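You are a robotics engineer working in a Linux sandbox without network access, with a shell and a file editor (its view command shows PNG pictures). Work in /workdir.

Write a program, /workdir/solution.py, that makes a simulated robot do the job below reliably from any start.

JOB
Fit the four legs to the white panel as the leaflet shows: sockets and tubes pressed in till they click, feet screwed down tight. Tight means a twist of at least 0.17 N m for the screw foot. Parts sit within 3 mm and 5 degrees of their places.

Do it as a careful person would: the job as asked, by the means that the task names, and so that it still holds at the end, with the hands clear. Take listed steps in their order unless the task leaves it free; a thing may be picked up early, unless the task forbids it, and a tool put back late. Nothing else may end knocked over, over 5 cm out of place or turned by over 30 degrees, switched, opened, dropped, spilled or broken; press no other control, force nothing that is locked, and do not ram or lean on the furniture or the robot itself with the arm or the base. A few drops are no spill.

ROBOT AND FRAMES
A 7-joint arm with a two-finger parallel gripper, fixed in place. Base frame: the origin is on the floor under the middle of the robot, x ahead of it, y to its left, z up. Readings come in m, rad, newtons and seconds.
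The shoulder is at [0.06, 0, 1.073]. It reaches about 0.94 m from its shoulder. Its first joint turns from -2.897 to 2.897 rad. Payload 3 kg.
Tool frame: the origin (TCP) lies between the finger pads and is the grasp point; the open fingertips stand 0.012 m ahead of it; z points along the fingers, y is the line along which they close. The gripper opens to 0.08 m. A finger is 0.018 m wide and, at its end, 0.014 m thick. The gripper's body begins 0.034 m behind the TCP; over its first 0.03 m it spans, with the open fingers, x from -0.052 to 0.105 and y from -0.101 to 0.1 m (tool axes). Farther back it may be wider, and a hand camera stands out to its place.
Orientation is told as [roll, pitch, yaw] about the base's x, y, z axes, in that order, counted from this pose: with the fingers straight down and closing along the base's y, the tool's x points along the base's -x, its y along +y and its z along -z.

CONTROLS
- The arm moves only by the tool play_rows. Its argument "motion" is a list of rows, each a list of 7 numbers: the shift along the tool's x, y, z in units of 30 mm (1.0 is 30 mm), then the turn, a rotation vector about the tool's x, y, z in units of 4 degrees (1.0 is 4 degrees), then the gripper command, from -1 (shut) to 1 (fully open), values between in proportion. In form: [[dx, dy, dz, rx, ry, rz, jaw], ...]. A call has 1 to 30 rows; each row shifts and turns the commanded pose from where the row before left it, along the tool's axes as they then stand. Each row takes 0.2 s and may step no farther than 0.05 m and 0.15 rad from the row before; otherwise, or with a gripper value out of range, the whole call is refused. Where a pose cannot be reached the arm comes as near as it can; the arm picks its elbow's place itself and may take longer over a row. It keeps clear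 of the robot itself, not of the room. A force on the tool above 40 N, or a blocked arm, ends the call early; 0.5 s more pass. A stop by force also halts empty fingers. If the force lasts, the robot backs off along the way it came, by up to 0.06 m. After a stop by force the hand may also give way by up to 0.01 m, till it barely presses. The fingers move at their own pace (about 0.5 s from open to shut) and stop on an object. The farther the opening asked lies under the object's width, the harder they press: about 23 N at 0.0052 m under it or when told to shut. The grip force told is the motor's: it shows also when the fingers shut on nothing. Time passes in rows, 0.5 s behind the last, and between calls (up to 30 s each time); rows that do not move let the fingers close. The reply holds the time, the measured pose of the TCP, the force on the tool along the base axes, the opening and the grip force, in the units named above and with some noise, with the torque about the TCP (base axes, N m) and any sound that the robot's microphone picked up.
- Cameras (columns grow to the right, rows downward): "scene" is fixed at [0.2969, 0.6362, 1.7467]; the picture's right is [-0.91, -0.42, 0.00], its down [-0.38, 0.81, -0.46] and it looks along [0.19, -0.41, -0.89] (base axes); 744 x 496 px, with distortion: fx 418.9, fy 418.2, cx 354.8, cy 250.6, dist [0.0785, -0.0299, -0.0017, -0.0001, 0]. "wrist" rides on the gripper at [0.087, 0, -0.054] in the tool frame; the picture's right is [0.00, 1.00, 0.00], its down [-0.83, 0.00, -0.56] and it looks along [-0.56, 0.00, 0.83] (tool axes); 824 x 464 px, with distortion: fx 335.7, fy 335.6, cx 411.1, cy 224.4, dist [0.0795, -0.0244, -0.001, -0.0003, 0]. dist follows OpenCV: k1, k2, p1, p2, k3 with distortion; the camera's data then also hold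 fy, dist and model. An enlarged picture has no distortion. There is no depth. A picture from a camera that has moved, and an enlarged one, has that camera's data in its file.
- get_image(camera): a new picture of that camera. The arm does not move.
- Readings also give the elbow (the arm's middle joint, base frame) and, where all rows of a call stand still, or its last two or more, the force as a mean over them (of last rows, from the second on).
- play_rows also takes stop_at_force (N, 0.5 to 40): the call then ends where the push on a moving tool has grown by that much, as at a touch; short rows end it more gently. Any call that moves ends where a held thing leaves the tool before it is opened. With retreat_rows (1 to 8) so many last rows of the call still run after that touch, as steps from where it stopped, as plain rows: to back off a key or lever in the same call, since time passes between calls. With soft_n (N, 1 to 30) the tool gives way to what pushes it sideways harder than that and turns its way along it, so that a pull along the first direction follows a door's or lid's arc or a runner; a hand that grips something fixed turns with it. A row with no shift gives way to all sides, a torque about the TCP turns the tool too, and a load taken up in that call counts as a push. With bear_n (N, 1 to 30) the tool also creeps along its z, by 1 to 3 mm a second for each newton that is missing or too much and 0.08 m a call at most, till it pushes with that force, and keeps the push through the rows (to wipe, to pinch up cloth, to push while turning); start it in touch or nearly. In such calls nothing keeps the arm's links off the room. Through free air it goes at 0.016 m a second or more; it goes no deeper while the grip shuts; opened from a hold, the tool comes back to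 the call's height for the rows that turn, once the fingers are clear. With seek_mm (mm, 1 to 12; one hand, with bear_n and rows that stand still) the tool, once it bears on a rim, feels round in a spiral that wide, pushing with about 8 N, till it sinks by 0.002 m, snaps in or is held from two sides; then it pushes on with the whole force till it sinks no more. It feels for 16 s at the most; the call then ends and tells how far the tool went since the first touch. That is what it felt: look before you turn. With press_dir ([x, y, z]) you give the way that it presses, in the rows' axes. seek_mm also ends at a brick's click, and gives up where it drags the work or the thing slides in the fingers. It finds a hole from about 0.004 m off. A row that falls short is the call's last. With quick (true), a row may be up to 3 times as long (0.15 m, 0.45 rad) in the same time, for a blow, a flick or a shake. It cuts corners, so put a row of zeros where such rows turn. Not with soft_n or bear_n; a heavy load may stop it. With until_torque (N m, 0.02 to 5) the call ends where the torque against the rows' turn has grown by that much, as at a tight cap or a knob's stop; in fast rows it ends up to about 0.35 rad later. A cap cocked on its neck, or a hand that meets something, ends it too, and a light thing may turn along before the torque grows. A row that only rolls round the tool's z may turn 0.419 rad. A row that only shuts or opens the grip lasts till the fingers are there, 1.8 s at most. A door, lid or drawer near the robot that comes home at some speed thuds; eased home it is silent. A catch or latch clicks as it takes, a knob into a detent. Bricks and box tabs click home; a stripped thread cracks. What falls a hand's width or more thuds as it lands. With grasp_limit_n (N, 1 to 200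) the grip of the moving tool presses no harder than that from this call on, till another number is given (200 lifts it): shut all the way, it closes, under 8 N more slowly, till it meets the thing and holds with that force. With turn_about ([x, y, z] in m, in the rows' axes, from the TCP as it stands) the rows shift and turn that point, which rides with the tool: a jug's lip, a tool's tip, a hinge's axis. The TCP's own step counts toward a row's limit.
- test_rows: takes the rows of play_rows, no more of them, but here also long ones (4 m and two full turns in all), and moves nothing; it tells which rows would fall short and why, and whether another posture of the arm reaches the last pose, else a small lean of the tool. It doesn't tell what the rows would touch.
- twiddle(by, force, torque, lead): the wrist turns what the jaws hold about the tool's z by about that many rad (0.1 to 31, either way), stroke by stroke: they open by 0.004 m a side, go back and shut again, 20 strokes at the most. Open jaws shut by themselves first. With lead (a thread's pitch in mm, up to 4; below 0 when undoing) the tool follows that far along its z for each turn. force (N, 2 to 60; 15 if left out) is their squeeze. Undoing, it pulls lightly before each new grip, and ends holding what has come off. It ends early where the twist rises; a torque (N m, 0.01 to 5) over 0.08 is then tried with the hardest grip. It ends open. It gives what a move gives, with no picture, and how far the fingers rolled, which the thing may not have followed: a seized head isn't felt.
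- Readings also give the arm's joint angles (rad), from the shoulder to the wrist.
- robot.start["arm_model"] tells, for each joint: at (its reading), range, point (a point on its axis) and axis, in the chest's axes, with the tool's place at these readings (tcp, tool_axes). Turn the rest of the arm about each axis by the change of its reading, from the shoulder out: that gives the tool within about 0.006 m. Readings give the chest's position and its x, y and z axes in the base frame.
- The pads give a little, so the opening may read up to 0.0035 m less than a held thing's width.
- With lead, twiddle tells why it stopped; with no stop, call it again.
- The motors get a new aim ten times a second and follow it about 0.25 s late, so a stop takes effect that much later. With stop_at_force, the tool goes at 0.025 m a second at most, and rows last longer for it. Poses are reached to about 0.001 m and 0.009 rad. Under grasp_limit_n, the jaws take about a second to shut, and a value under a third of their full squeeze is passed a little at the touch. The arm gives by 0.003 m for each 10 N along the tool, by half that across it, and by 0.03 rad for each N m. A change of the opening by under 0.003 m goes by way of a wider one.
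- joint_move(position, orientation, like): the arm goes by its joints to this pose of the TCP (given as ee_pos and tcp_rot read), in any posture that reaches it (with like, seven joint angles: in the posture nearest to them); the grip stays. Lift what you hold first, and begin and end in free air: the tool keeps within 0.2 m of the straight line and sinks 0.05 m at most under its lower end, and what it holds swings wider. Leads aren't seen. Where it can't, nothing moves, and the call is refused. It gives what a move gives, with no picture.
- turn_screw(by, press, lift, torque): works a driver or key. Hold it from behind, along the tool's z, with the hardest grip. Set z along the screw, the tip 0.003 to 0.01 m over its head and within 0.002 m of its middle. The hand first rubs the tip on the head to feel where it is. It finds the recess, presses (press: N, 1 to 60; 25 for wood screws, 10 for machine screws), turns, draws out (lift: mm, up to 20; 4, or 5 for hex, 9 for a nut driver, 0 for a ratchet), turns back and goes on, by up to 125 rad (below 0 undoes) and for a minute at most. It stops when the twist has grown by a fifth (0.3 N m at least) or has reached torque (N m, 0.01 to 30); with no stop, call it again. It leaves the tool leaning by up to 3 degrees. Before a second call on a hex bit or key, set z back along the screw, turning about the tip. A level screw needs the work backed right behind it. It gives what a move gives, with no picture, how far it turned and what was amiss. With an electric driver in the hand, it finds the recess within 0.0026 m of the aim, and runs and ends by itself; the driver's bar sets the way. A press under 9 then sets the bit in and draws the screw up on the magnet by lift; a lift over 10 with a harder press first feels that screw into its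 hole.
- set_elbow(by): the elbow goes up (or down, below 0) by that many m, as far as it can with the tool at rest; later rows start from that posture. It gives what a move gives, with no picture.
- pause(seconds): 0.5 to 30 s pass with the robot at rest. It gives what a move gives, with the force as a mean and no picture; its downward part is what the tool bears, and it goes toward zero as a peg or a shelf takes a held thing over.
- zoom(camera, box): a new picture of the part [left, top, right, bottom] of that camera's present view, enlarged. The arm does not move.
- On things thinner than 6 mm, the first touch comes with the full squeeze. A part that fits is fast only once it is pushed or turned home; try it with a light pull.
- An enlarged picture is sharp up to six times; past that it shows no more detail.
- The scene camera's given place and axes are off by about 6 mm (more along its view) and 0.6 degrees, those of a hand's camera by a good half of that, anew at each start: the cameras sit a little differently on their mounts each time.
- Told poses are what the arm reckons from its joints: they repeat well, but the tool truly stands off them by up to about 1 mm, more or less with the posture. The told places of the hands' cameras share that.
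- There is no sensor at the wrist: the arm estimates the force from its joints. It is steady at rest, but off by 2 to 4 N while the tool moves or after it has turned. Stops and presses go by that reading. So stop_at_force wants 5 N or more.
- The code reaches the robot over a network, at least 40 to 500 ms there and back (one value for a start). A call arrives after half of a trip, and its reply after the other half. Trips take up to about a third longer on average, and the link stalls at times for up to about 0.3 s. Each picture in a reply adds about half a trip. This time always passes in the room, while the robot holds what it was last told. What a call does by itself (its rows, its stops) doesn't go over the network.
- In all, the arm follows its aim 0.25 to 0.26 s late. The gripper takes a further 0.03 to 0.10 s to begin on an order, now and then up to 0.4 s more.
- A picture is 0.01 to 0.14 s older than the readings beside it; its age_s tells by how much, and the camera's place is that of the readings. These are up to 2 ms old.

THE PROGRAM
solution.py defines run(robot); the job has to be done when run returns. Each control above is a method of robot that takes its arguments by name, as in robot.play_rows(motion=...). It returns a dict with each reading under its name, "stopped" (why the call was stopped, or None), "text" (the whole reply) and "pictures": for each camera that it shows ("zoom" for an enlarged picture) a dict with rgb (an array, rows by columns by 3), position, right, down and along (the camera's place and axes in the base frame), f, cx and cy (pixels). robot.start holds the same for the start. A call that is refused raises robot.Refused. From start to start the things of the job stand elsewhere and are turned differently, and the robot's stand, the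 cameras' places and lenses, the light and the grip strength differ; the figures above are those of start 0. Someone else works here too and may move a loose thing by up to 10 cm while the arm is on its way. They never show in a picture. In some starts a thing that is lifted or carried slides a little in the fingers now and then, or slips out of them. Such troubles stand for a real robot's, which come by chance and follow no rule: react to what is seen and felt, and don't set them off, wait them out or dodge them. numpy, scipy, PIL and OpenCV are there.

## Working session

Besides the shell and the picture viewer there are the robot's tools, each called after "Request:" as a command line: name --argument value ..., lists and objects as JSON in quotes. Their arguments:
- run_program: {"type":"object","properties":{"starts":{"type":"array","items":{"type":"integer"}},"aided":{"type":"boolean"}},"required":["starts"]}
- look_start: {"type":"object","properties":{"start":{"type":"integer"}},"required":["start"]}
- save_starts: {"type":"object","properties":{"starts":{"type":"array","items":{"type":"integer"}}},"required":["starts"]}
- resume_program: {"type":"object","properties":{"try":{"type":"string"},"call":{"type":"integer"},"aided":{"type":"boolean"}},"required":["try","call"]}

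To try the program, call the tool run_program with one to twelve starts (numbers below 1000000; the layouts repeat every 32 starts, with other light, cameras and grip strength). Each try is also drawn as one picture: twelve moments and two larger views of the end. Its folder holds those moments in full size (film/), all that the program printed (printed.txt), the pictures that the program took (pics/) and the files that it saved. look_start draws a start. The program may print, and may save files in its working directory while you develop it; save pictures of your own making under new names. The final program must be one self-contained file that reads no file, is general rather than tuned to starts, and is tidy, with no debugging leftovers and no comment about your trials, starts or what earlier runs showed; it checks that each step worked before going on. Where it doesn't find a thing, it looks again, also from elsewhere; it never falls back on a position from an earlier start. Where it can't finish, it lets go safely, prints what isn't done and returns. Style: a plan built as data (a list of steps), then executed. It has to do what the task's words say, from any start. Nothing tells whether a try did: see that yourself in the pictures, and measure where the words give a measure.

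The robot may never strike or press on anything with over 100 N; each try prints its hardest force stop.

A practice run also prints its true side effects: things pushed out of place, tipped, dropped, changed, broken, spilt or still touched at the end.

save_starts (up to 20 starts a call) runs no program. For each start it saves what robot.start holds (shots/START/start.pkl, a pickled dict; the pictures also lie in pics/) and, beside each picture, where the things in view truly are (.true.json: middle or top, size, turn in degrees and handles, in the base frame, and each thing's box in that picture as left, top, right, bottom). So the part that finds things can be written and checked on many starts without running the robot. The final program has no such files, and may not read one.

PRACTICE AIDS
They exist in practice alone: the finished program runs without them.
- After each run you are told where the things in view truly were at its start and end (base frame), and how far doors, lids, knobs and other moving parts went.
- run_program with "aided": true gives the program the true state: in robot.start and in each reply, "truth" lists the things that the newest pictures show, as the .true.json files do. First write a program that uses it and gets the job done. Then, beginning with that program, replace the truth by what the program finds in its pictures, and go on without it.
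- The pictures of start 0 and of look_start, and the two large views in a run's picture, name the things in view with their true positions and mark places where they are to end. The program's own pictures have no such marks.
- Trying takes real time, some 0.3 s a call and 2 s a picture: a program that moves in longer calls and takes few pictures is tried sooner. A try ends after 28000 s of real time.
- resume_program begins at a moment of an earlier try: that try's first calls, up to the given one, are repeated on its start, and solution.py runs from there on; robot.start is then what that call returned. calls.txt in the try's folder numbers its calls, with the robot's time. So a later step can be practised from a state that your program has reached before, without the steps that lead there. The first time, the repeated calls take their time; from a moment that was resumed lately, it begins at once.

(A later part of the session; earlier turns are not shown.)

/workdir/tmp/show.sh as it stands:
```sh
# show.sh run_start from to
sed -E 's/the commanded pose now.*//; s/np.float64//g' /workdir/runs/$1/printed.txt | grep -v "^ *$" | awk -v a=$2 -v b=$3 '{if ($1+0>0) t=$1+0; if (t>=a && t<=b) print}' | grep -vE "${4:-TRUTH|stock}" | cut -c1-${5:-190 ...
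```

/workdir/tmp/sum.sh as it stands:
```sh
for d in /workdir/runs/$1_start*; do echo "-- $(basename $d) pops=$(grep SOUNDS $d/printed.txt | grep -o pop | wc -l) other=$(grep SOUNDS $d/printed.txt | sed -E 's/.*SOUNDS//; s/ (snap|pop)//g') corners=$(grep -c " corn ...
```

Request:
run_program --starts '[76,77,78,79,80,81,82,83,84,85,86,87]' --aided true

```text
start 76: the program ran to its end; ended at 1235 s after 648 calls; force stops 0; side effects: none; picture: runs/081_start76/film.png
truly, at the start (base frame, m): leg socket middle [0.365, 0.066, 0.758], turned -100.0 degrees; leg tube middle [0.355, -0.022, 0.784], turned -49.0 degrees; screw foot middle [0.435, -0.174, 0.756], turned -5.0 degrees; leg socket middle [0.435, 0.442, 0.758], turned -54.0 degrees; leg tube middle [0.569, -0.163, 0.784], turned 140.0 degrees; screw foot middle [0.579, -0.413, 0.756], turned -63.0 degrees; leg socket middle [0.359, 0.195, 0.758], turned -85.0 degrees; leg tube middle [0.807, -0.149, 0.784], turned 95.0 degrees; screw foot middle [0.524, -0.27, 0.756], turned 102.0 degrees; leg socket middle [0.533, 0.585, 0.758], turned 46.0 degrees; leg tube middle [0.439, -0.312, 0.784], turned 3.0 degrees; screw foot middle [0.719, -0.185, 0.756], turned 122.0 degrees
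truly, at the end (base frame, m): leg socket middle [0.466, 0.228, 0.766], turned 179.0 degrees; leg tube middle [0.465, -0.028, 0.807], turned -10.0 degrees; screw foot middle [0.465, -0.028, 0.851], turned 54.0 degrees; leg socket middle [0.465, -0.028, 0.766], turned 89.0 degrees; leg tube middle [0.625, -0.028, 0.807], turned -86.0 degrees; screw foot middle [0.626, 0.228, 0.851], turned -95.0 degrees; leg socket middle [0.626, 0.228, 0.766], turned -91.0 degrees; leg tube middle [0.466, 0.228, 0.807], turned 57.0 degrees; screw foot middle [0.625, -0.028, 0.851], turned -118.0 degrees; leg socket middle [0.625, -0.028, 0.766], turned 89.0 degrees; leg tube middle [0.626, 0.228, 0.807], turned -25.0 degrees; screw foot middle [0.466, 0.228, 0.851], turned 98.0 degrees; bottom panel middle [0.546, 0.1, 0.749], turned -90.0 degrees

start 77: the program ran to its end; ended at 2213 s after 1040 calls; force stops 0; side effects: none; picture: runs/081_start77/film.png
truly, at the start (base frame, m): leg socket middle [0.474, 0.334, 0.758], turned -25.0 degrees; leg tube middle [0.412, -0.012, 0.784], turned 59.0 degrees; screw foot middle [0.42, -0.202, 0.756], turned 2.0 degrees; leg socket middle [0.676, 0.401, 0.758], turned 19.0 degrees; leg tube middle [0.695, -0.306, 0.784], turned -92.0 degrees; screw foot middle [0.508, -0.227, 0.756], turned 152.0 degrees; leg socket middle [0.613, 0.296, 0.758], turned -100.0 degrees; leg tube middle [0.702, -0.218, 0.784], turned -155.0 degrees; screw foot middle [0.882, -0.185, 0.756], turned -175.0 degrees; leg socket middle [0.56, 0.511, 0.758], turned 149.0 degrees; leg tube middle [0.587, -0.245, 0.784], turned -142.0 degrees; screw foot middle [0.554, -0.345, 0.756], turned 100.0 degrees
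truly, at the end (base frame, m): leg socket middle [0.516, 0.178, 0.766], turned -91.0 degrees; leg tube middle [0.516, -0.078, 0.807], turned 98.0 degrees; screw foot middle [0.676, -0.079, 0.851], turned 146.0 degrees; leg socket middle [0.516, -0.078, 0.766], turned -1.0 degrees; leg tube middle [0.516, 0.178, 0.807], turned -114.0 degrees; screw foot middle [0.516, 0.178, 0.851], turned 131.0 degrees; leg socket middle [0.676, 0.177, 0.766], turned 179.0 degrees; leg tube middle [0.676, 0.177, 0.807], turned 158.0 degrees; screw foot middle [0.516, -0.078, 0.851], turned -104.0 degrees; leg socket middle [0.676, -0.079, 0.766], turned 179.0 degrees; leg tube middle [0.676, -0.079, 0.807], turned -8.0 degrees; screw foot middle [0.676, 0.177, 0.851], turned 24.0 degrees; bottom panel middle [0.596, 0.049, 0.749], turned -90.0 degrees

start 78: the program ran to its end; ended at 1164 s after 626 calls; force stops 0; side effects: none; picture: runs/081_start78/film.png
truly, at the start (base frame, m): leg socket middle [0.634, 0.344, 0.758], turned 111.0 degrees; leg tube middle [0.501, -0.324, 0.784], turned 157.0 degrees; screw foot middle [0.361, -0.112, 0.756], turned 7.0 degrees; leg socket middle [0.441, 0.369, 0.758], turned 92.0 degrees; leg tube middle [0.414, -0.358, 0.784], turned -14.0 degrees; screw foot middle [0.684, -0.399, 0.756], turned -119.0 degrees; leg socket middle [0.461, 0.243, 0.758], turned 67.0 degrees; leg tube middle [0.4, -0.272, 0.784], turned 178.0 degrees; screw foot middle [0.488, -0.237, 0.756], turned -136.0 degrees; leg socket middle [0.517, 0.514, 0.758], turned -79.0 degrees; leg tube middle [0.693, -0.291, 0.784], turned 45.0 degrees; screw foot middle [0.583, -0.338, 0.756], turned 76.0 degrees
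truly, at the end (base frame, m): leg socket middle [0.626, -0.128, 0.766], turned 179.0 degrees; leg tube middle [0.626, -0.128, 0.807], turned -60.0 degrees; screw foot middle [0.466, -0.128, 0.851], turned 66.0 degrees; leg socket middle [0.626, 0.128, 0.766], turned -1.0 degrees; leg tube middle [0.466, 0.128, 0.807], turned -17.0 degrees; screw foot middle [0.626, 0.128, 0.851], turned -169.0 degrees; leg socket middle [0.466, 0.128, 0.766], turned -1.0 degrees; leg tube middle [0.466, -0.128, 0.807], turned -93.0 degrees; screw foot middle [0.626, -0.128, 0.851], turned -120.0 degrees; leg socket middle [0.466, -0.128, 0.766], turned -91.0 degrees; leg tube middle [0.626, 0.128, 0.807], turned -23.0 degrees; screw foot middle [0.466, 0.128, 0.851], turned 70.0 degrees; bottom panel middle [0.546, 0.0, 0.749], turned -90.0 degrees

start 79: the program ran to its end; ended at 1478 s after 743 calls; force stops 0; side effects: none; picture: runs/081_start79/film.png
truly, at the start (base frame, m): leg socket middle [0.401, 0.365, 0.758], turned -93.0 degrees; leg tube middle [0.395, -0.243, 0.784], turned -176.0 degrees; screw foot middle [0.474, -0.2, 0.756], turned -115.0 degrees; leg socket middle [0.682, 0.457, 0.758], turned 146.0 degrees; leg tube middle [0.653, -0.351, 0.784], turned 80.0 degrees; screw foot middle [0.366, -0.381, 0.756], turned 47.0 degrees; leg socket middle [0.371, 0.145, 0.758], turned -86.0 degrees; leg tube middle [0.371, -0.063, 0.784], turned 145.0 degrees; screw foot middle [0.453, -0.414, 0.756], turned -87.0 degrees; leg socket middle [0.49, 0.503, 0.758], turned -26.0 degrees; leg tube middle [0.643, -0.261, 0.784], turned 81.0 degrees; screw foot middle [0.776, -0.213, 0.756], turned 100.0 degrees
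truly, at the end (base frame, m): leg socket middle [0.626, 0.178, 0.766], turned 89.0 degrees; leg tube middle [0.626, -0.078, 0.807], turned -34.0 degrees; screw foot middle [0.466, -0.078, 0.851], turned -40.0 degrees; leg socket middle [0.466, -0.078, 0.766], turned -91.0 degrees; leg tube middle [0.626, 0.178, 0.807], turned 41.0 degrees; screw foot middle [0.626, -0.078, 0.851], turned -151.0 degrees; leg socket middle [0.466, 0.178, 0.766], turned -91.0 degrees; leg tube middle [0.466, -0.078, 0.807], turned -152.0 degrees; screw foot middle [0.466, 0.178, 0.851], turned -93.0 degrees; leg socket middle [0.626, -0.078, 0.766], turned -1.0 degrees; leg tube middle [0.466, 0.178, 0.807], turned 28.0 degrees; screw foot middle [0.626, 0.178, 0.851], turned 62.0 degrees; bottom panel middle [0.546, 0.05, 0.749], turned -90.0 degrees

start 80: the program ran to its end; ended at 1526 s after 834 calls; force stops 0; side effects: none; picture: runs/081_start80/film.png
truly, at the start (base frame, m): leg socket middle [0.706, 0.481, 0.758], turned -172.0 degrees; leg tube middle [0.451, -0.029, 0.784], turned -139.0 degrees; screw foot middle [0.526, -0.269, 0.756], turned -16.0 degrees; leg socket middle [0.549, 0.432, 0.758], turned -69.0 degrees; leg tube middle [0.653, -0.422, 0.784], turned -99.0 degrees; screw foot middle [0.831, -0.364, 0.756], turned 129.0 degrees; leg socket middle [0.52, 0.266, 0.758], turned 42.0 degrees; leg tube middle [0.708, -0.294, 0.784], turned 128.0 degrees; screw foot middle [0.622, -0.286, 0.756], turned 2.0 degrees; leg socket middle [0.718, 0.249, 0.758], turned -18.0 degrees; leg tube middle [0.801, -0.487, 0.784], turned 68.0 degrees; screw foot middle [0.525, -0.486, 0.756], turned -51.0 degrees
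truly, at the end (base frame, m): leg socket middle [0.566, 0.128, 0.766], turned 179.0 degrees; leg tube middle [0.725, -0.129, 0.807], turned -31.0 degrees; screw foot middle [0.725, -0.129, 0.851], turned 123.0 degrees; leg socket middle [0.725, -0.129, 0.766], turned -1.0 degrees; leg tube middle [0.566, 0.128, 0.807], turned -105.0 degrees; screw foot middle [0.565, -0.128, 0.851], turned 161.0 degrees; leg socket middle [0.726, 0.127, 0.766], turned -91.0 degrees; leg tube middle [0.726, 0.127, 0.807], turned 61.0 degrees; screw foot middle [0.726, 0.127, 0.851], turned -68.0 degrees; leg socket middle [0.565, -0.128, 0.766], turned 0.0 degrees; leg tube middle [0.565, -0.128, 0.807], turned 98.0 degrees; screw foot middle [0.566, 0.128, 0.851], turned -45.0 degrees; bottom panel middle [0.646, 0.0, 0.749], turned -90.0 degrees

start 81: the program ran to its end; ended at 1382 s after 657 calls; force stops 0; side effects: none; picture: runs/081_start81/film.png
truly, at the start (base frame, m): leg socket middle [0.422, 0.357, 0.758], turned 71.0 degrees; leg tube middle [0.689, -0.184, 0.784], turned 74.0 degrees; screw foot middle [0.423, -0.385, 0.756], turned 13.0 degrees; leg socket middle [0.46, 0.457, 0.758], turned 126.0 degrees; leg tube middle [0.443, -0.166, 0.784], turned 162.0 degrees; screw foot middle [0.365, -0.245, 0.756], turned 65.0 degrees; leg socket middle [0.539, 0.621, 0.758], turned -85.0 degrees; leg tube middle [0.583, -0.151, 0.784], turned -91.0 degrees; screw foot middle [0.369, -0.08, 0.756], turned -25.0 degrees; leg socket middle [0.57, 0.364, 0.758], turned -51.0 degrees; leg tube middle [0.53, -0.259, 0.784], turned -101.0 degrees; screw foot middle [0.654, -0.265, 0.756], turned -55.0 degrees; bottom panel middle [0.546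, 0.1, 0.749], turned -90.0 degrees
truly, at the end (base frame, m): leg socket middle [0.626, 0.227, 0.766], turned 179.0 degrees; leg tube middle [0.625, -0.029, 0.807], turned -154.0 degrees; screw foot middle [0.466, 0.228, 0.851], turned 21.0 degrees; leg socket middle [0.465, -0.028, 0.766], turned 89.0 degrees; leg tube middle [0.465, -0.028, 0.807], turned -127.0 degrees; screw foot middle [0.625, -0.029, 0.851], turned -144.0 degrees; leg socket middle [0.466, 0.228, 0.766], turned 179.0 degrees; leg tube middle [0.466, 0.228, 0.807], turned 172.0 degrees; screw foot middle [0.465, -0.028, 0.851], turned 5.0 degrees; leg socket middle [0.625, -0.029, 0.766], turned -1.0 degrees; leg tube middle [0.626, 0.227, 0.807], turned -141.0 degrees; screw foot middle [0.626, 0.227, 0.851], turned -96.0 degrees; bottom panel middle [0.545, 0.099, 0.749], turned -90.0 degrees

start 82: the program ran to its end; ended at 1522 s after 807 calls; force stops 0; side effects: none; picture: runs/081_start82/film.png
truly, at the start (base frame, m): leg socket middle [0.372, -0.079, 0.758], turned 92.0 degrees; leg tube middle [0.629, -0.527, 0.784], turned -19.0 degrees; screw foot middle [0.53, -0.264, 0.756], turned 11.0 degrees; leg socket middle [0.482, 0.311, 0.758], turned -58.0 degrees; leg tube middle [0.517, -0.338, 0.784], turned 125.0 degrees; screw foot middle [0.696, -0.301, 0.756], turned 90.0 degrees; leg socket middle [0.604, 0.26, 0.758], turned -6.0 degrees; leg tube middle [0.785, -0.275, 0.784], turned 32.0 degrees; screw foot middle [0.463, -0.509, 0.756], turned -89.0 degrees; leg socket middle [0.632, 0.352, 0.758], turned -175.0 degrees; leg tube middle [0.386, -0.355, 0.784], turned 170.0 degrees; screw foot middle [0.596, -0.406, 0.756], turned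 -52.0 degrees; bottom panel middle [0.546, 0.0, 0.749], turned -90.0 degrees
truly, at the end (base frame, m): leg socket middle [0.466, 0.128, 0.766], turned 89.0 degrees; leg tube middle [0.626, 0.128, 0.807], turned -66.0 degrees; screw foot middle [0.466, -0.128, 0.851], turned 79.0 degrees; leg socket middle [0.626, 0.128, 0.766], turned 179.0 degrees; leg tube middle [0.466, -0.128, 0.807], turned -147.0 degrees; screw foot middle [0.626, 0.128, 0.851], turned 23.0 degrees; leg socket middle [0.466, -0.128, 0.766], turned -1.0 degrees; leg tube middle [0.466, 0.128, 0.807], turned -30.0 degrees; screw foot middle [0.466, 0.128, 0.851], turned -88.0 degrees; leg socket middle [0.626, -0.128, 0.766], turned -91.0 degrees; leg tube middle [0.626, -0.128, 0.807], turned -26.0 degrees; screw foot middle [0.626, -0.128, 0.851], turned 96.0 degrees; bottom panel middle [0.546, 0.0, 0.749], turned -90.0 degrees

start 83: the program ran to its end; ended at 1144 s after 583 calls; force stops 0; side effects: none; picture: runs/081_start83/film.png
truly, at the start (base frame, m): leg socket middle [0.473, 0.494, 0.758], turned 10.0 degrees; leg tube middle [0.573, -0.058, 0.784], turned -138.0 degrees; screw foot middle [0.527, -0.154, 0.756], turned -134.0 degrees; leg socket middle [0.374, 0.483, 0.758], turned 102.0 degrees; leg tube middle [0.382, -0.079, 0.784], turned 1.0 degrees; screw foot middle [0.344, -0.208, 0.756], turned 7.0 degrees; leg socket middle [0.556, 0.595, 0.758], turned 32.0 degrees; leg tube middle [0.61, -0.148, 0.784], turned 38.0 degrees; screw foot middle [0.443, -0.16, 0.756], turned 57.0 degrees; leg socket middle [0.559, 0.468, 0.758], turned -31.0 degrees; leg tube middle [0.419, -0.297, 0.784], turned -139.0 degrees; screw foot middle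 [0.545, -0.322, 0.756], turned 141.0 degrees; bottom panel middle [0.496, 0.2, 0.749], turned -90.0 degrees; leaflet middle [0.821, 0.324, 0.873], turned -82.0 degrees
truly, at the end (base frame, m): leg socket middle [0.415, 0.072, 0.766], turned -1.0 degrees; leg tube middle [0.576, 0.328, 0.807], turned 162.0 degrees; screw foot middle [0.416, 0.328, 0.851], turned -155.0 degrees; leg socket middle [0.416, 0.328, 0.766], turned 89.0 degrees; leg tube middle [0.415, 0.072, 0.807], turned 59.0 degrees; screw foot middle [0.415, 0.072, 0.851], turned 87.0 degrees; leg socket middle [0.575, 0.072, 0.766], turned 179.0 degrees; leg tube middle [0.416, 0.328, 0.807], turned 0.0 degrees; screw foot middle [0.575, 0.072, 0.851], turned -170.0 degrees; leg socket middle [0.576, 0.328, 0.766], turned 89.0 degrees; leg tube middle [0.575, 0.072, 0.807], turned 7.0 degrees; screw foot middle [0.576, 0.328, 0.851], turned 106.0 degrees; bottom panel middle [0.496, 0.2, 0.749], turned -90.0 degrees

start 84: the program ran to its end; ended at 1454 s after 724 calls; force stops 0; side effects: none; picture: runs/081_start84/film.png
truly, at the start (base frame, m): leg socket middle [0.656, 0.472, 0.758], turned 125.0 degrees; leg tube middle [0.891, -0.157, 0.784], turned -86.0 degrees; screw foot middle [0.442, -0.051, 0.756], turned 122.0 degrees; leg socket middle [0.64, 0.607, 0.758], turned -48.0 degrees; leg tube middle [0.588, -0.2, 0.784], turned -104.0 degrees; screw foot middle [0.736, -0.047, 0.756], turned 152.0 degrees; leg socket middle [0.528, 0.459, 0.758], turned 117.0 degrees; leg tube middle [0.739, -0.265, 0.784], turned 21.0 degrees; screw foot middle [0.606, -0.071, 0.756], turned -123.0 degrees; leg socket middle [0.434, 0.514, 0.758], turned -50.0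 degrees; leg tube middle [0.688, -0.191, 0.784], turned -28.0 degrees; screw foot middle [0.388, 0.153, 0.756], turned -127.0 degrees
truly, at the end (base frame, m): leg socket middle [0.675, 0.072, 0.766], turned 179.0 degrees; leg tube middle [0.515, 0.072, 0.807], turned -5.0 degrees; screw foot middle [0.515, 0.072, 0.851], turned 138.0 degrees; leg socket middle [0.516, 0.328, 0.766], turned -91.0 degrees; leg tube middle [0.675, 0.072, 0.807], turned 36.0 degrees; screw foot middle [0.516, 0.328, 0.851], turned 36.0 degrees; leg socket middle [0.676, 0.328, 0.766], turned -91.0 degrees; leg tube middle [0.676, 0.328, 0.807], turned -29.0 degrees; screw foot middle [0.676, 0.328, 0.851], turned -177.0 degrees; leg socket middle [0.515, 0.072, 0.766], turned -1.0 degrees; leg tube middle [0.516, 0.328, 0.807], turned -55.0 degrees; screw foot middle [0.675, 0.072, 0.851], turned -49.0 degrees; bottom panel middle [0.596, 0.2, 0.749], turned -90.0 degrees

start 85: the program ran to its end; ended at 1161 s after 599 calls; force stops 0; side effects: none; picture: runs/081_start85/film.png
truly, at the start (base frame, m): leg socket middle [0.601, 0.558, 0.758], turned -55.0 degrees; leg tube middle [0.463, -0.075, 0.784], turned 106.0 degrees; screw foot middle [0.487, -0.315, 0.756], turned 15.0 degrees; leg socket middle [0.502, 0.475, 0.758], turned -143.0 degrees; leg tube middle [0.655, -0.243, 0.784], turned -73.0 degrees; screw foot middle [0.382, -0.048, 0.756], turned -16.0 degrees; leg socket middle [0.51, 0.672, 0.758], turned -100.0 degrees; leg tube middle [0.717, 0.081, 0.784], turned -76.0 degrees; screw foot middle [0.433, -0.197, 0.756], turned -64.0 degrees; leg socket middle [0.636, 0.462, 0.758], turned 12.0 degrees; leg tube middle [0.669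, -0.069, 0.784], turned 165.0 degrees; screw foot middle [0.773, -0.168, 0.756], turned -14.0 degrees
truly, at the end (base frame, m): leg socket middle [0.626, 0.328, 0.766], turned 89.0 degrees; leg tube middle [0.467, 0.072, 0.807], turned 164.0 degrees; screw foot middle [0.466, 0.328, 0.851], turned 10.0 degrees; leg socket middle [0.627, 0.072, 0.766], turned 179.0 degrees; leg tube middle [0.626, 0.328, 0.807], turned -121.0 degrees; screw foot middle [0.467, 0.072, 0.851], turned 12.0 degrees; leg socket middle [0.466, 0.328, 0.766], turned 179.0 degrees; leg tube middle [0.627, 0.072, 0.807], turned 33.0 degrees; screw foot middle [0.627, 0.072, 0.851], turned 72.0 degrees; leg socket middle [0.467, 0.072, 0.766], turned 89.0 degrees; leg tube middle [0.466, 0.328, 0.807], turned 121.0 degrees; screw foot middle [0.626, 0.328, 0.851], turned -85.0 degrees; bottom panel middle [0.546, 0.2, 0.749], turned -90.0 degrees

start 86: the program ran to its end; ended at 1367 s after 682 calls; force stops 0; side effects: none; picture: runs/081_start86/film.png
truly, at the start (base frame, m): leg socket middle [0.399, 0.272, 0.758], turned 9.0 degrees; leg tube middle [0.402, -0.26, 0.784], turned -16.0 degrees; screw foot middle [0.671, -0.429, 0.756], turned 6.0 degrees; leg socket middle [0.516, 0.371, 0.758], turned 90.0 degrees; leg tube middle [0.477, -0.493, 0.784], turned -143.0 degrees; screw foot middle [0.444, -0.331, 0.756], turned 106.0 degrees; leg socket middle [0.636, 0.26, 0.758], turned -119.0 degrees; leg tube middle [0.493, -0.246, 0.784], turned 125.0 degrees; screw foot middle [0.576, -0.397, 0.756], turned 130.0 degrees; leg socket middle [0.462, 0.477, 0.758], turned 57.0 degrees; leg tube middle [0.585, -0.249, 0.784], turned 48.0 degrees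; screw foot middle [0.749, -0.442, 0.756], turned 60.0 degrees; bottom panel middle [0.546, 0.0, 0.749], turned -90.0 degrees; leaflet middle [0.889, -0.078, 0.873], turned -97.0 degrees
truly, at the end (base frame, m): leg socket middle [0.466, 0.128, 0.766], turned -1.0 degrees; leg tube middle [0.465, -0.128, 0.807], turned 68.0 degrees; screw foot middle [0.626, 0.127, 0.851], turned -51.0 degrees; leg socket middle [0.626, 0.127, 0.766], turned -1.0 degrees; leg tube middle [0.625, -0.129, 0.807], turned 24.0 degrees; screw foot middle [0.625, -0.129, 0.851], turned -107.0 degrees; leg socket middle [0.465, -0.128, 0.766], turned 89.0 degrees; leg tube middle [0.626, 0.127, 0.807], turned 59.0 degrees; screw foot middle [0.466, 0.128, 0.851], turned 116.0 degrees; leg socket middle [0.625, -0.129, 0.766], turned 89.0 degrees; leg tube middle [0.466, 0.128, 0.807], turned 31.0 degrees; screw foot middle [0.465, -0.128, 0.851], turned 129.0 degrees; bottom panel middle [0.546, 0.0, 0.749], turned -90.0 degrees

start 87: the program ran to its end; ended at 268 s after 141 calls; force stops 0; side effects: none; picture: runs/081_start87/film.png
truly, at the start (base frame, m): leg socket middle [0.523, 0.441, 0.758], turned 165.0 degrees; leg tube middle [0.571, -0.295, 0.784], turned -13.0 degrees; screw foot middle [0.536, -0.381, 0.756], turned 111.0 degrees; leg socket middle [0.642, 0.615, 0.758], turned -152.0 degrees; leg tube middle [0.727, -0.292, 0.784], turned -118.0 degrees; screw foot middle [0.735, -0.114, 0.756], turned -5.0 degrees; leg socket middle [0.64, 0.409, 0.758], turned -105.0 degrees; leg tube middle [0.868, -0.112, 0.784], turned -80.0 degrees; screw foot middle [0.554, -0.164, 0.756], turned 94.0 degrees; leg socket middle [0.504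, 0.604, 0.758], turned 134.0 degrees; leg tube middle [0.454, -0.112, 0.784], turned 22.0 degrees; screw foot middle [0.538, -0.082, 0.756], turned -115.0 degrees
truly, at the end (base frame, m): leg socket middle [0.515, 0.022, 0.766], turned 90.0 degrees; leg tube middle [0.727, -0.292, 0.784], turned -118.0 degrees; screw foot middle [0.735, -0.114, 0.756], turned -5.0 degrees; leg socket middle [0.676, 0.277, 0.766], turned 0.0 degrees; leg tube middle [0.868, -0.112, 0.784], turned -80.0 degrees; screw foot middle [0.554, -0.164, 0.756], turned 94.0 degrees; leg socket middle [0.675, 0.021, 0.766], turned 180.0 degrees; leg tube middle [0.454, -0.112, 0.784], turned 22.0 degrees; screw foot middle [0.538, -0.082, 0.756], turned -115.0 degrees; bottom panel middle [0.595, 0.15, 0.749], turned -90.0 degrees
```

```bash
cd /workdir; bash tmp/sum.sh 081; grep -c STOP runs/081_*/printed.txt; bash tmp/show.sh 081_start87 0 300 'xxxx' 400
```

```text
-- 081_start76 pops=4 other= corners=4 setdown=0 inspect=2 slid=0
      1 press in tube 3: the tube slipped out of the fingers
      1 put on foot 3: the foot slipped out of the fingers
      1 All four legs are fitted.
-- 081_start77 pops=5 other= thud corners=5 setdown=3 inspect=9 slid=0
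      1 press in socket 1: the socket slipped out of the fingers
      1 press in socket 1: the parts are no longer where they were
      1 press in socket 4: the socket slipped out of the fingers
      1 put on foot 1: the foot slipped out of the fingers
      1 put on foot 1: the fingers did not close on the foot
      1 put on foot 1: the foot slipped out of the fingers
      1 screw down foot 4: the arm stopped on its way (stopped in row 2: the held thing left the tool; the commanded pose is now the measured one)
      1 screw down foot 4: the hand met something on its way down to the foot
      1 All four legs are fitted.
-- 081_start78 pops=4 other= corners=4 setdown=0 inspect=0 slid=0
      1 press in socket 3: the parts are no longer where they were
      1 check the legs: foot 2 is not seen at its place
      1 All four legs are fitted.
-- 081_start79 pops=5 other= corners=5 setdown=0 inspect=4 slid=0
      2 press in socket 3: the socket slipped out of the fingers
      1 press in socket 1: the parts are no longer where they were
      1 press in tube 4: the tube slipped out of the fingers
      1 All four legs are fitted.
-- 081_start80 pops=5 other= corners=5 setdown=2 inspect=2 slid=0
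      1 screw down foot 1: the foot did not come tight
      1 All four legs are fitted.
-- 081_start81 pops=4 other= corners=4 setdown=0 inspect=2 slid=0
      1 press in socket 2: the parts are no longer where they were
      1 press in tube 4: the tube slipped out of the fingers
      1 All four legs are fitted.
-- 081_start82 pops=6 other= corners=6 setdown=0 inspect=5 slid=1
      1 press in socket 4: the socket slipped out of the fingers
      1 press in socket 4: the parts are no longer where they were
      1 press in tube 4: the tube slipped out of the fingers
      1 put on foot 2: the foot slipped out of the fingers
      1 All four legs are fitted.
-- 081_start83 pops=4 other= corners=4 setdown=0 inspect=0 slid=0
      1 All four legs are fitted.
-- 081_start84 pops=4 other= corners=4 setdown=0 inspect=2 slid=0
      2 press in socket 2: the socket slipped out of the fingers
      1 All four legs are fitted.
-- 081_start85 pops=6 other= corners=6 setdown=0 inspect=0 slid=0
      1 All four legs are fitted.
-- 081_start86 pops=6 other= corners=6 setdown=0 inspect=0 slid=0
      1 screw down foot 2: the arm stopped on its way (stopped in row 30: the held thing left the tool; the commanded pose is now the measured one)
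      1 All four legs are fitted.
-- 081_start87 pops=0 other= corners=0 setdown=7 inspect=1 slid=0
      6 press in socket 4: it found no way there; nothing moved
      1 let go: it found no way there; nothing moved
      1 Not done: press in socket 4; press in tube 1; press in tube 4; press in tube 2; press in tube 3; put on foot 1; put on foot 4; put on foot 2; put on f
runs/081_start76/printed.txt:0
runs/081_start77/printed.txt:0
runs/081_start78/printed.txt:0
runs/081_start79/printed.txt:0
runs/081_start80/printed.txt:0
runs/081_start81/printed.txt:0
runs/081_start82/printed.txt:0
runs/081_start83/printed.txt:0
runs/081_start84/printed.txt:0
runs/081_start85/printed.txt:0
runs/081_start86/printed.txt:0
runs/081_start87/printed.txt:0
0.0 == find the panel and the parts
37.9 calibrated [-0.0005 -0.0017 0.0029 -0.0011 -0.0034 0.0004] [0.595 0.149 0. ] 0.1568
37.9 stock [0.936 0.26 0.74 ] 35 [] [('f', 0.537, -0.083, 0.87), ('t', 0.453, -0.113, 0.86), ('t', 0.571, -0.297, 0.83), ('f', 0.734, -0.114, 0.82), ('s', 0.523, 0.44, 0.82), ('t', 0.727, -0.293, 0.8), ('f', 0.553, -0.165, 0.8), ('s', 0.641, 0.614, 0.79), ('s', 0.639, 0.408, 0.78), ('t', 0.867, -0.113, 0.78), ('s', 0.503, 0.603, 0.72), ('f', 0.535, -0.381, 0.67)]
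37.9 == press in socket 2
37.9 pick socket [0.503 0.603 0.74 ] tilt 0 yaw 0.7799 lean [0. 0. 0.] cost 0.01261 stretch 0.6672
49.0   seen [0.961 0.248 0. ] 0.7939
52.2   seen [0.198 0.313 0. ] 1
56.0   width 0.0405
72.9   holes 4 [0.2969 0.142 ]
72.9   in hand [-0.1 0.1 28.4] [-0.031 0.056 -0.676] [ 0.012 -0. 0.018] 1
75.7   over [-0.3 0.5 7.8] yaw 1.582 [-0. -0. 0.]
79.5   in [-0.5 0.6 -9.6] left 0.0003767 1
82.3 == press in socket 3
82.3 pick socket [0.523 0.44 0.74 ] tilt 0 yaw 1.329 lean [0. 0. 0.] cost 0.04545 stretch 0.5591
88.9   seen [0.575 0.841 0. ] 0.9237
92.1   seen [0.198 0.202 0. ] 1
95.9   width 0.0405
109.3   holes 4 [-0.5706 0.2399]
109.3   in hand [-0.6 -0.1 28.6] [-0.694 -0.12 -0. ] [0.003 0. 0.047] 0.9898
112.1   over [0.6 0.3 7.7] yaw 0.01163 [0.003 0. 0. ]
115.6   in [ 1. 0.2 -9.7] left 0.0003035 2
118.4 == press in socket 1
118.4 pick socket [0.639 0.408 0.74 ] tilt 0 yaw 1.304 lean [0. 0. 0.] cost 0.05518 stretch 0.6279
125.0   seen [0.937 1.056 0. ] 0.8626
128.3   seen [ 0.047 -0.015 0. ] 1
132.0   width 0.0405
141.7   holes 4 [-0.0001 -0.2134]
141.7   in hand [-0.4 0.1 28.7] [-0.754 0.056 -0.503] [ 0.029 -0.095 -0.229] 1
144.6   over [-1. 0.1 8.3] yaw 3.135 [ 0.002 -0.001 0. ]
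148.3   in [-0.9 0.1 -9.5] left 0.0005029 3
151.2 == press in socket 4
151.2 pick socket [0.641 0.614 0.74 ] tilt 0 yaw 0.5 lean [0.439 0.24 0. ] cost 1.025 stretch 0.6919
160.3   seen [1.117 0.432 0. ] 1
163.6   seen [-0.209 -0.446 0. ] 0.9851
167.4   width 0.0401
168.9 set down [ 0.466 -0.271 0.772] yaw 0.1967 lean 0.497 slant 0.497 cost 2.59
press in socket 4: it found no way there; nothing moved
188.9 TRUTH [('cket', 0.515, 0.022, 0.766, 0), ('tube', 0.571, -0.295, 0.784, 0), ('foot', 0.536, -0.381, 0.756, 0), ('cket', 0.465, -0.271, 0.816, 0), ('tube', 0.727, -0.292, 0.784, 0), ('foot', 0.735, -0.114, 0.756, 0), ('cket', 0.676, 0.277, 0.766, 0), ('tube', 0.868, -0.112, 0.784, 0), ('foot', 0.554, -0.164, 0.756, 0), ('cket', 0.675, 0.021, 0.766, 0), ('tube', 0.454, -0.112, 0.784, 0), ('foo
188.9 == press in socket 4
188.9 set down [ 0.466 -0.271 0.772] yaw 0.1967 lean 0.497 slant 0.497 cost 0.77
press in socket 4: it found no way there; nothing moved
188.9 TRUTH [('cket', 0.515, 0.022, 0.766, 0), ('tube', 0.571, -0.295, 0.784, 0), ('foot', 0.536, -0.381, 0.756, 0), ('cket', 0.465, -0.271, 0.816, 0), ('tube', 0.727, -0.292, 0.784, 0), ('foot', 0.735, -0.114, 0.756, 0), ('cket', 0.676, 0.277, 0.766, 0), ('tube', 0.868, -0.112, 0.784, 0), ('foot', 0.554, -0.164, 0.756, 0), ('cket', 0.675, 0.021, 0.766, 0), ('tube', 0.454, -0.112, 0.784, 0), ('foo
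188.9 == press in socket 4
188.9 set down [ 0.466 -0.271 0.772] yaw 0.1967 lean 0.497 slant 0.497 cost 0.77
press in socket 4: it found no way there; nothing moved
188.9 TRUTH [('cket', 0.515, 0.022, 0.766, 0), ('tube', 0.571, -0.295, 0.784, 0), ('foot', 0.536, -0.381, 0.756, 0), ('cket', 0.465, -0.271, 0.816, 0), ('tube', 0.727, -0.292, 0.784, 0), ('foot', 0.735, -0.114, 0.756, 0), ('cket', 0.676, 0.277, 0.766, 0), ('tube', 0.868, -0.112, 0.784, 0), ('foot', 0.554, -0.164, 0.756, 0), ('cket', 0.675, 0.021, 0.766, 0), ('tube', 0.454, -0.112, 0.784, 0), ('foo
188.9 == press in socket 4
188.9 set down [ 0.466 -0.271 0.772] yaw 0.1967 lean 0.497 slant 0.497 cost 0.77
press in socket 4: it found no way there; nothing moved
188.9 TRUTH [('cket', 0.515, 0.022, 0.766, 0), ('tube', 0.571, -0.295, 0.784, 0), ('foot', 0.536, -0.381, 0.756, 0), ('cket', 0.465, -0.271, 0.816, 0), ('tube', 0.727, -0.292, 0.784, 0), ('foot', 0.735, -0.114, 0.756, 0), ('cket', 0.676, 0.277, 0.766, 0), ('tube', 0.868, -0.112, 0.784, 0), ('foot', 0.554, -0.164, 0.756, 0), ('cket', 0.675, 0.021, 0.766, 0), ('tube', 0.454, -0.112, 0.784, 0), ('foo
188.9 == press in socket 4
188.9 set down [ 0.466 -0.271 0.772] yaw 0.1967 lean 0.497 slant 0.497 cost 0.77
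press in socket 4: it found no way there; nothing moved
188.9 TRUTH [('cket', 0.515, 0.022, 0.766, 0), ('tube', 0.571, -0.295, 0.784, 0), ('foot', 0.536, -0.381, 0.756, 0), ('cket', 0.465, -0.271, 0.816, 0), ('tube', 0.727, -0.292, 0.784, 0), ('foot', 0.735, -0.114, 0.756, 0), ('cket', 0.676, 0.277, 0.766, 0), ('tube', 0.868, -0.112, 0.784, 0), ('foot', 0.554, -0.164, 0.756, 0), ('cket', 0.675, 0.021, 0.766, 0), ('tube', 0.454, -0.112, 0.784, 0), ('foo
188.9 == press in socket 4
188.9 set down [ 0.466 -0.271 0.772] yaw 0.1967 lean 0.497 slant 0.497 cost 0.77
press in socket 4: it found no way there; nothing moved
188.9 TRUTH [('cket', 0.515, 0.022, 0.766, 0), ('tube', 0.571, -0.295, 0.784, 0), ('foot', 0.536, -0.381, 0.756, 0), ('cket', 0.465, -0.271, 0.816, 0), ('tube', 0.727, -0.292, 0.784, 0), ('foot', 0.735, -0.114, 0.756, 0), ('cket', 0.676, 0.277, 0.766, 0), ('tube', 0.868, -0.112, 0.784, 0), ('foot', 0.554, -0.164, 0.756, 0), ('cket', 0.675, 0.021, 0.766, 0), ('tube', 0.454, -0.112, 0.784, 0), ('foo
188.9 == let go
188.9 set down [ 0.466 -0.271 0.772] yaw 0.1967 lean 0.497 slant 0.497 cost 0.77
let go: it found no way there; nothing moved
199.2 TRUTH [('cket', 0.515, 0.022, 0.766, 0), ('tube', 0.571, -0.295, 0.784, 0), ('foot', 0.536, -0.381, 0.756, 0), ('cket', 0.465, -0.27, 0.758, 0), ('tube', 0.727, -0.292, 0.784, 0), ('foot', 0.735, -0.114, 0.756, 0), ('cket', 0.676, 0.277, 0.766, 0), ('tube', 0.868, -0.112, 0.784, 0), ('foot', 0.554, -0.164, 0.756, 0), ('cket', 0.675, 0.021, 0.766, 0), ('tube', 0.454, -0.112, 0.784, 0), ('foot
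199.2 == let go
229.2 stock [0.936 0.26 0.74 ] 68 [0.96, 1.0, 1.0, 0.94, 1.0, 0.92, 1.0, 0.88] [('t', 0.453, -0.112, 0.86), ('f', 0.537, -0.083, 0.84), ('f', 0.734, -0.114, 0.82), ('f', 0.553, -0.164, 0.81), ('t', 0.727, -0.293, 0.79), ('t', 0.867, -0.112, 0.79), ('t', 0.571, -0.297, 0.76), ('f', 0.535, -0.381, 0.73), ('s', 0.465, -0.271, 0.72)]
229.2   strays [[0.464, -0.27, 0.74]]
254.2   identify [('socket', 0, 0.86), ('socket', 0, 0.87)]
254.2   inspect [ 0.465 -0.271 0.74 ] 3 socket [ 0.464 -0.271 0.758] 0 0.8586
Not done: press in socket 4; press in tube 1; press in tube 4; press in tube 2; press in tube 3; put on foot 1; put on foot 4; put on foot 2; put on foot 3; screw down foot 3; screw down foot 2; screw down foot 1; screw down foot 4; check the legs
267.9 SOUNDS snap snap snap
```

```bash
cd /workdir && grep -n "screw down foot 4" runs/081_start77/printed.txt | cut -c1-100; awk '/== screw down foot 4/{f=1} f' runs/081_start77/printed.txt | sed -E 's/np.float64//g' | grep -vE "TRUTH|stock" | cut -c1-230 | grep -v "^ *$"; echo; awk '/== screw down foot 2/{f=1} /== screw down foot 1/{f=0} f' runs/081_start86/printed.txt | grep -vE "TRUTH|stock" | cut -c1-230;  echo; awk '/== screw down foot 1/{f=1} /== screw down foot 4/{f=0} f' runs/081_start80/printed.txt | grep -vE "TRUTH|stock" | cut -c1-230
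```

```text
250:1819.4 == screw down foot 4
260:screw down foot 4: the arm stopped on its way (stopped in row 2: the held thing left the tool; t
262:2013.9 == screw down foot 4
264:screw down foot 4: the hand met something on its way down to the foot
266:2061.5 == screw down foot 4
1819.4 == screw down foot 4
1831.2   take [ -0.1 0.6 113.1] [-0.66 1.05 0.43] 0.0488 [ 0.3 0.2 0. 2.4 -0. 0.5 -3. ]
1839.8   stroke 4.6 [ -0. 0.4 111. ] [0.3 2.4 5.4] -0.11 7
1852.6   take [ -0.2 0.2 110.5] [-1.7 0.5 0. ] 0.0488 [ 0.3 0.2 0.1 2.4 -0. 0.5 -3. ]
1861.0   stroke 9.2 [ -0.3 0.5 108.3] [1.5 2.6 3.1] -0.18 7
1874.2   take [ 0.1 0.2 108.7] [-0.91 -0.25 0.15] 0.0484 [ 0.3 0.2 0.1 2.4 -0. 0.5 -3. ]
1882.5   stroke 13.8 [ -0.3 0.4 106.6] [0.4 2.5 4.4] -0.18 7
1895.5   take [ 0.4 0.4 106.5] [-0.84 0.4 -0.53] 0.0488 [ 0.3 0.2 0.1 2.4 -0. 0.5 -3. ]
1903.9   stroke 18.4 [ -0. 0.2 104.3] [0.1 3. 5.9] -0.15 7
1916.6   take [ -0.5 -0.3 104.4] [ 0.31 0.21 -0.23] 0.0484 [ 0.3 0.2 0.1 2.4 -0.1 0.5 -3. ]
screw down foot 4: the arm stopped on its way (stopped in row 2: the held thing left the tool; the commanded pose is now the measured one)
2013.9 == screw down foot 4
screw down foot 4: the hand met something on its way down to the foot
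2061.5 == screw down foot 4
2114.4   take [ -0.4 -0.1 104.8] [-0.73 0.18 0.04] 0.0488 [ 0.4 0.2 -0. 2.4 0. 0.5 -3. ]
2139.7   tighten 19.36 [0.47, 0.33, 0.18, 0.08, 0.09, 0.49, 0.6, 0.55, 0.42, 0.44, 0.37, 0.24, 0.1, 0.3, 0.49, 0.49] -0.02 7
2159.3   press 4 [-0.223 -0.21 -0.3 ] [-0.4 -1.5 10.1] 0
2161.0 corner [(1.75), (1.81), (2.68)]
2179.7   press 2 [-0.8 -0.029 -0.075] [ 2.2 -1.5 2.6] 1
2183.6 == check the legs
2212.0   foot [ 0.959 -0.392 -0.998] 0.7839
2212.0   foot [ 0.227 -0.723 -0.508] 0.733
2212.0   foot [ 0.288 -0.131 -0.45 ] 0.7544
2212.0   foot [ 1.131 -0.133 -0.766] 0.7348
All four legs are fitted.
2212.0 SOUNDS snap snap snap snap snap snap snap snap thud pop snap pop snap pop snap pop snap pop snap

764.1 == screw down foot 2
775.5   take [ 0.3 0.1 113.4] [-1.5 0.4 0.1] 0.0486 [-0.2 0.4 0. 2.1 -0. 0.6 -3. ]
screw down foot 2: the arm stopped on its way (stopped in row 30: the held thing left the tool; the commanded pose is now the measured one)
782.7 == screw down foot 2
830.4   take [ 0.9 -0.2 111.7] [ 1.3 -0.6 -1.3] 0.0475 [-0.2 0.4 0. 2.1 -0. 0.6 -3. ]
838.4   stroke 8.783 [ 0.3 0.4 109.3] [-1.5 -4.1 2.2] -0.5 7
850.9   take [ 0.3 -0.5 109.2] [-0.72 -0.96 -1.15] 0.0484 [-0.3 0.4 0. 2.1 -0. 0.6 -3. ]
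859.0   stroke 13.38 [ 0.4 0.3 106.7] [-3.9 -3.9 -0.5] -0.53 7
870.9   take [ 0.8 -0.5 106.7] [-0.9 -1. -2.5] 0.0489 [-0.3 0.4 0. 2.1 -0. 0.6 -3. ]
879.0   stroke 17.98 [ 0.3 0. 104.6] [-2.8 -4.9 2.1] -0.45 7
891.3   take [ 0.4 -0.2 104.5] [ 1.6 -1.1 -0.6] 0.0484 [-0.3 0.4 0.1 2.1 -0. 0.6 -3. ]
984.8   tighten 22.54 [-0.16, -0.33, -0.37, -0.46, -0.1, -0.13, -0.02, -0.1, -0.11, -0.04, -0.14, -0.26, -0.42, -0.11, -0.12, -0.08] -0.66 7
995.8   take [ 0.1 -0.4 104.1] [ 0.41 -0.54 -0.65] 0.0484 [-0.3 0.4 0.1 2.1 -0. 0.6 -3. ]
1003.0   tighten 22.84 [0.0, 0.24, -0.02, 0.04, 0.42, 0.44] -0.19 7
1020.4   press 4 [ 0.875 -0.561 0.8 ] [-4.2 1.2 8.1] 0
1021.9 corner [np.float64(1.7), np.float64(1.73), np.float64(2.27)]
1039.0   press 0 [0.5 0. 1.7] [ 0.8 -0.6 3.5] 1

986.0 == screw down foot 1
998.9   take [ 0.3 -0.4 113.4] [-1. 0.7 1.4] 0.0481 [ 0.2 0.6 0. 1.7 -0. 0.8 -3. ]
1006.9   stroke 4.6 [ -0.3 0.5 110.5] [-7.1 -5.5 5.7] -0.39 7
1018.7   take [ -0.2 0.2 110.7] [-1.16 0.5 -0.14] 0.0488 [ 0.2 0.6 0. 1.7 -0. 0.8 -3. ]
1026.6   stroke 9.2 [ -0. -0.2 108.4] [-6.9 -8.1 2.9] -0.33 7
1038.4   take [ -0.2 0.3 108.5] [-0.52 0.76 0.41] 0.0488 [ 0.2 0.6 0. 1.7 -0. 0.8 -3. ]
1046.3   stroke 13.8 [ -0.1 0.1 105.8] [-6.9 -6.8 3. ] -0.38 7
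1058.2   take [ -0. -0.2 106.7] [-0.39 0.15 0.59] 0.0475 [ 0.2 0.6 0. 1.7 -0. 0.8 -3. ]
1066.2   stroke 18.4 [ -0.2 0.2 104.1] [-8.2 -6.5 4.9] -0.46 7
1077.7   take [ -0.4 -0.3 104.5] [-1.8 -0.6 1.1] 0.0481 [ 0.2 0.6 0. 1.7 -0. 0.8 -3. ]
1166.5   tighten 22.96 [0.0, 0.0, -0.02, -0.15, 0.08, -0.08, -0.21, -0.36, -0.03, 0.07, -0.01, 0.08, 0.0, 0.08, -0.16, -0.22] -0.54 7
1177.1   take [ -0.4 0. 104.3] [-1.3 0.1 -0.1] 0.0478 [ 0.2 0.6 0. 1.7 -0. 0.8 -3. ]
1266.1   tighten 27.52 [0.07, 0.09, -0.01, 0.1, 0.0, -0.14, -0.12, -0.4, -0.21, 0.09, 0.1, 0.01, 0.05, 0.06, -0.13, -0.36] -0.56 7
screw down foot 1: the foot did not come tight
1268.6 == screw down foot 1
1314.2   take [ -0.3 -0.2 103.9] [ 0.59 -0.17 0.46] 0.0477 [ 0.2 0.6 0. 1.7 -0. 0.8 -3. ]
1317.5   tighten 27.64 [0.0, 0.57, 0.63] 0.14 7
1333.6   press 4 [0.298 0.32 0.8 ] [-1.6 0.9 8.9] 0
1335.1 corner [np.float64(1.79), np.float64(1.81), np.float64(1.84)]
1349.8   press 0 [ 0.5 -0.1 1.4] [ 0.9 -1.8 1.5] 1
```

```bash
cd /workdir && for d in runs/081_*; do echo $d; grep -E "  foot \[" $d/printed.txt | awk '{$1=""; printf "%s |", $0} END {print ""}'; done
```

```text
runs/081_start76
 foot [ 0.1 -0.2 -1.3] 0.759 | foot [ 0.063 0.227 -1.042] 0.7629 | foot [ 0.2 -0.091 -0.6 ] 0.8125 | foot [-0.164 0.145 -0.034] 0.7476 |
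runs/081_start77
 foot [ 0.959 -0.392 -0.998] 0.7839 | foot [ 0.227 -0.723 -0.508] 0.733 | foot [ 0.288 -0.131 -0.45 ] 0.7544 | foot [ 1.131 -0.133 -0.766] 0.7348 |
runs/081_start78
 foot [ 0.2 -0.3 -1.5] 0.7811 | foot [-0.1 -0.4 -3.1] 0.6398 | foot [ 0.1 0.1 -2. ] 0.6825 | foot [-0.3 0.2 -1.3] 0.776 | foot [ 0.2 0.3 -1.3] 0.8211 | foot [ 0.321 -0.267 -1.05 ] 0.7801 |
runs/081_start79
 foot [ 0.421 -0.089 -0.865] 0.7044 | foot [ 0.653 -0.343 -0.954] 0.6393 | foot [ 0.464 0.271 -0.877] 0.7132 | foot [ 0.593 0.011 -0.704] 0.8202 |
runs/081_start80
 foot [ 0.623 -0.131 -0.65 ] 0.7885 | foot [ 0.12 -0.403 -0.452] 0.75 | foot [-0.111 0.225 -0.197] 0.7744 | foot [ 0.646 0.287 -0.243] 0.72 |
runs/081_start81
 foot [ 0.409 -0.589 -0.695] 0.7664 | foot [ 0.48 -0.335 -0.773] 0.7449 | foot [ 0.6 0.3 -1.4] 0.8172 | foot [ 0.471 -0.073 0.173] 0.7476 |
runs/081_start82
 foot [ 0.518 -0.185 -1.061] 0.7442 | foot [ 0.3 -0.5 -1.4] 0.7342 | foot [-0.049 0.319 -0.963] 0.7635 | foot [ 0.5 -0.2 -1.2] 0.8202 |
runs/081_start83
 foot [ 0.9 0.2 -1.9] 0.7842 | foot [-0.194 -0.142 -1.058] 0.7534 | foot [-0.1 0.6 -1.2] 0.8542 | foot [ 0.578 0.532 -0.847] 0.7848 |
runs/081_start84
 foot [-0.1 0.4 -1.8] 0.6606 | foot [-0.1 0. -1.4] 0.7 | foot [-0.097 0.468 -0.929] 0.75 | foot [ 0.303 0.813 -0.653] 0.7817 |
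runs/081_start85
 foot [-0.195 0.095 -0.494] 0.7649 | foot [-0.092 0.431 -0.725] 0.7689 | foot [ 0.032 0.554 -1.14 ] 0.8 | foot [-0.455 0.295 -0.308] 0.7371 |
runs/081_start86
 foot [ 0.824 -0.017 -1.029] 0.7707 | foot [ 0.044 -0.35 -1.059] 0.6908 | foot [ 0.2 0.7 -1.6] 0.7612 | foot [ 0.617 -0.05 -0.664] 0.8211 |
runs/081_start87
```

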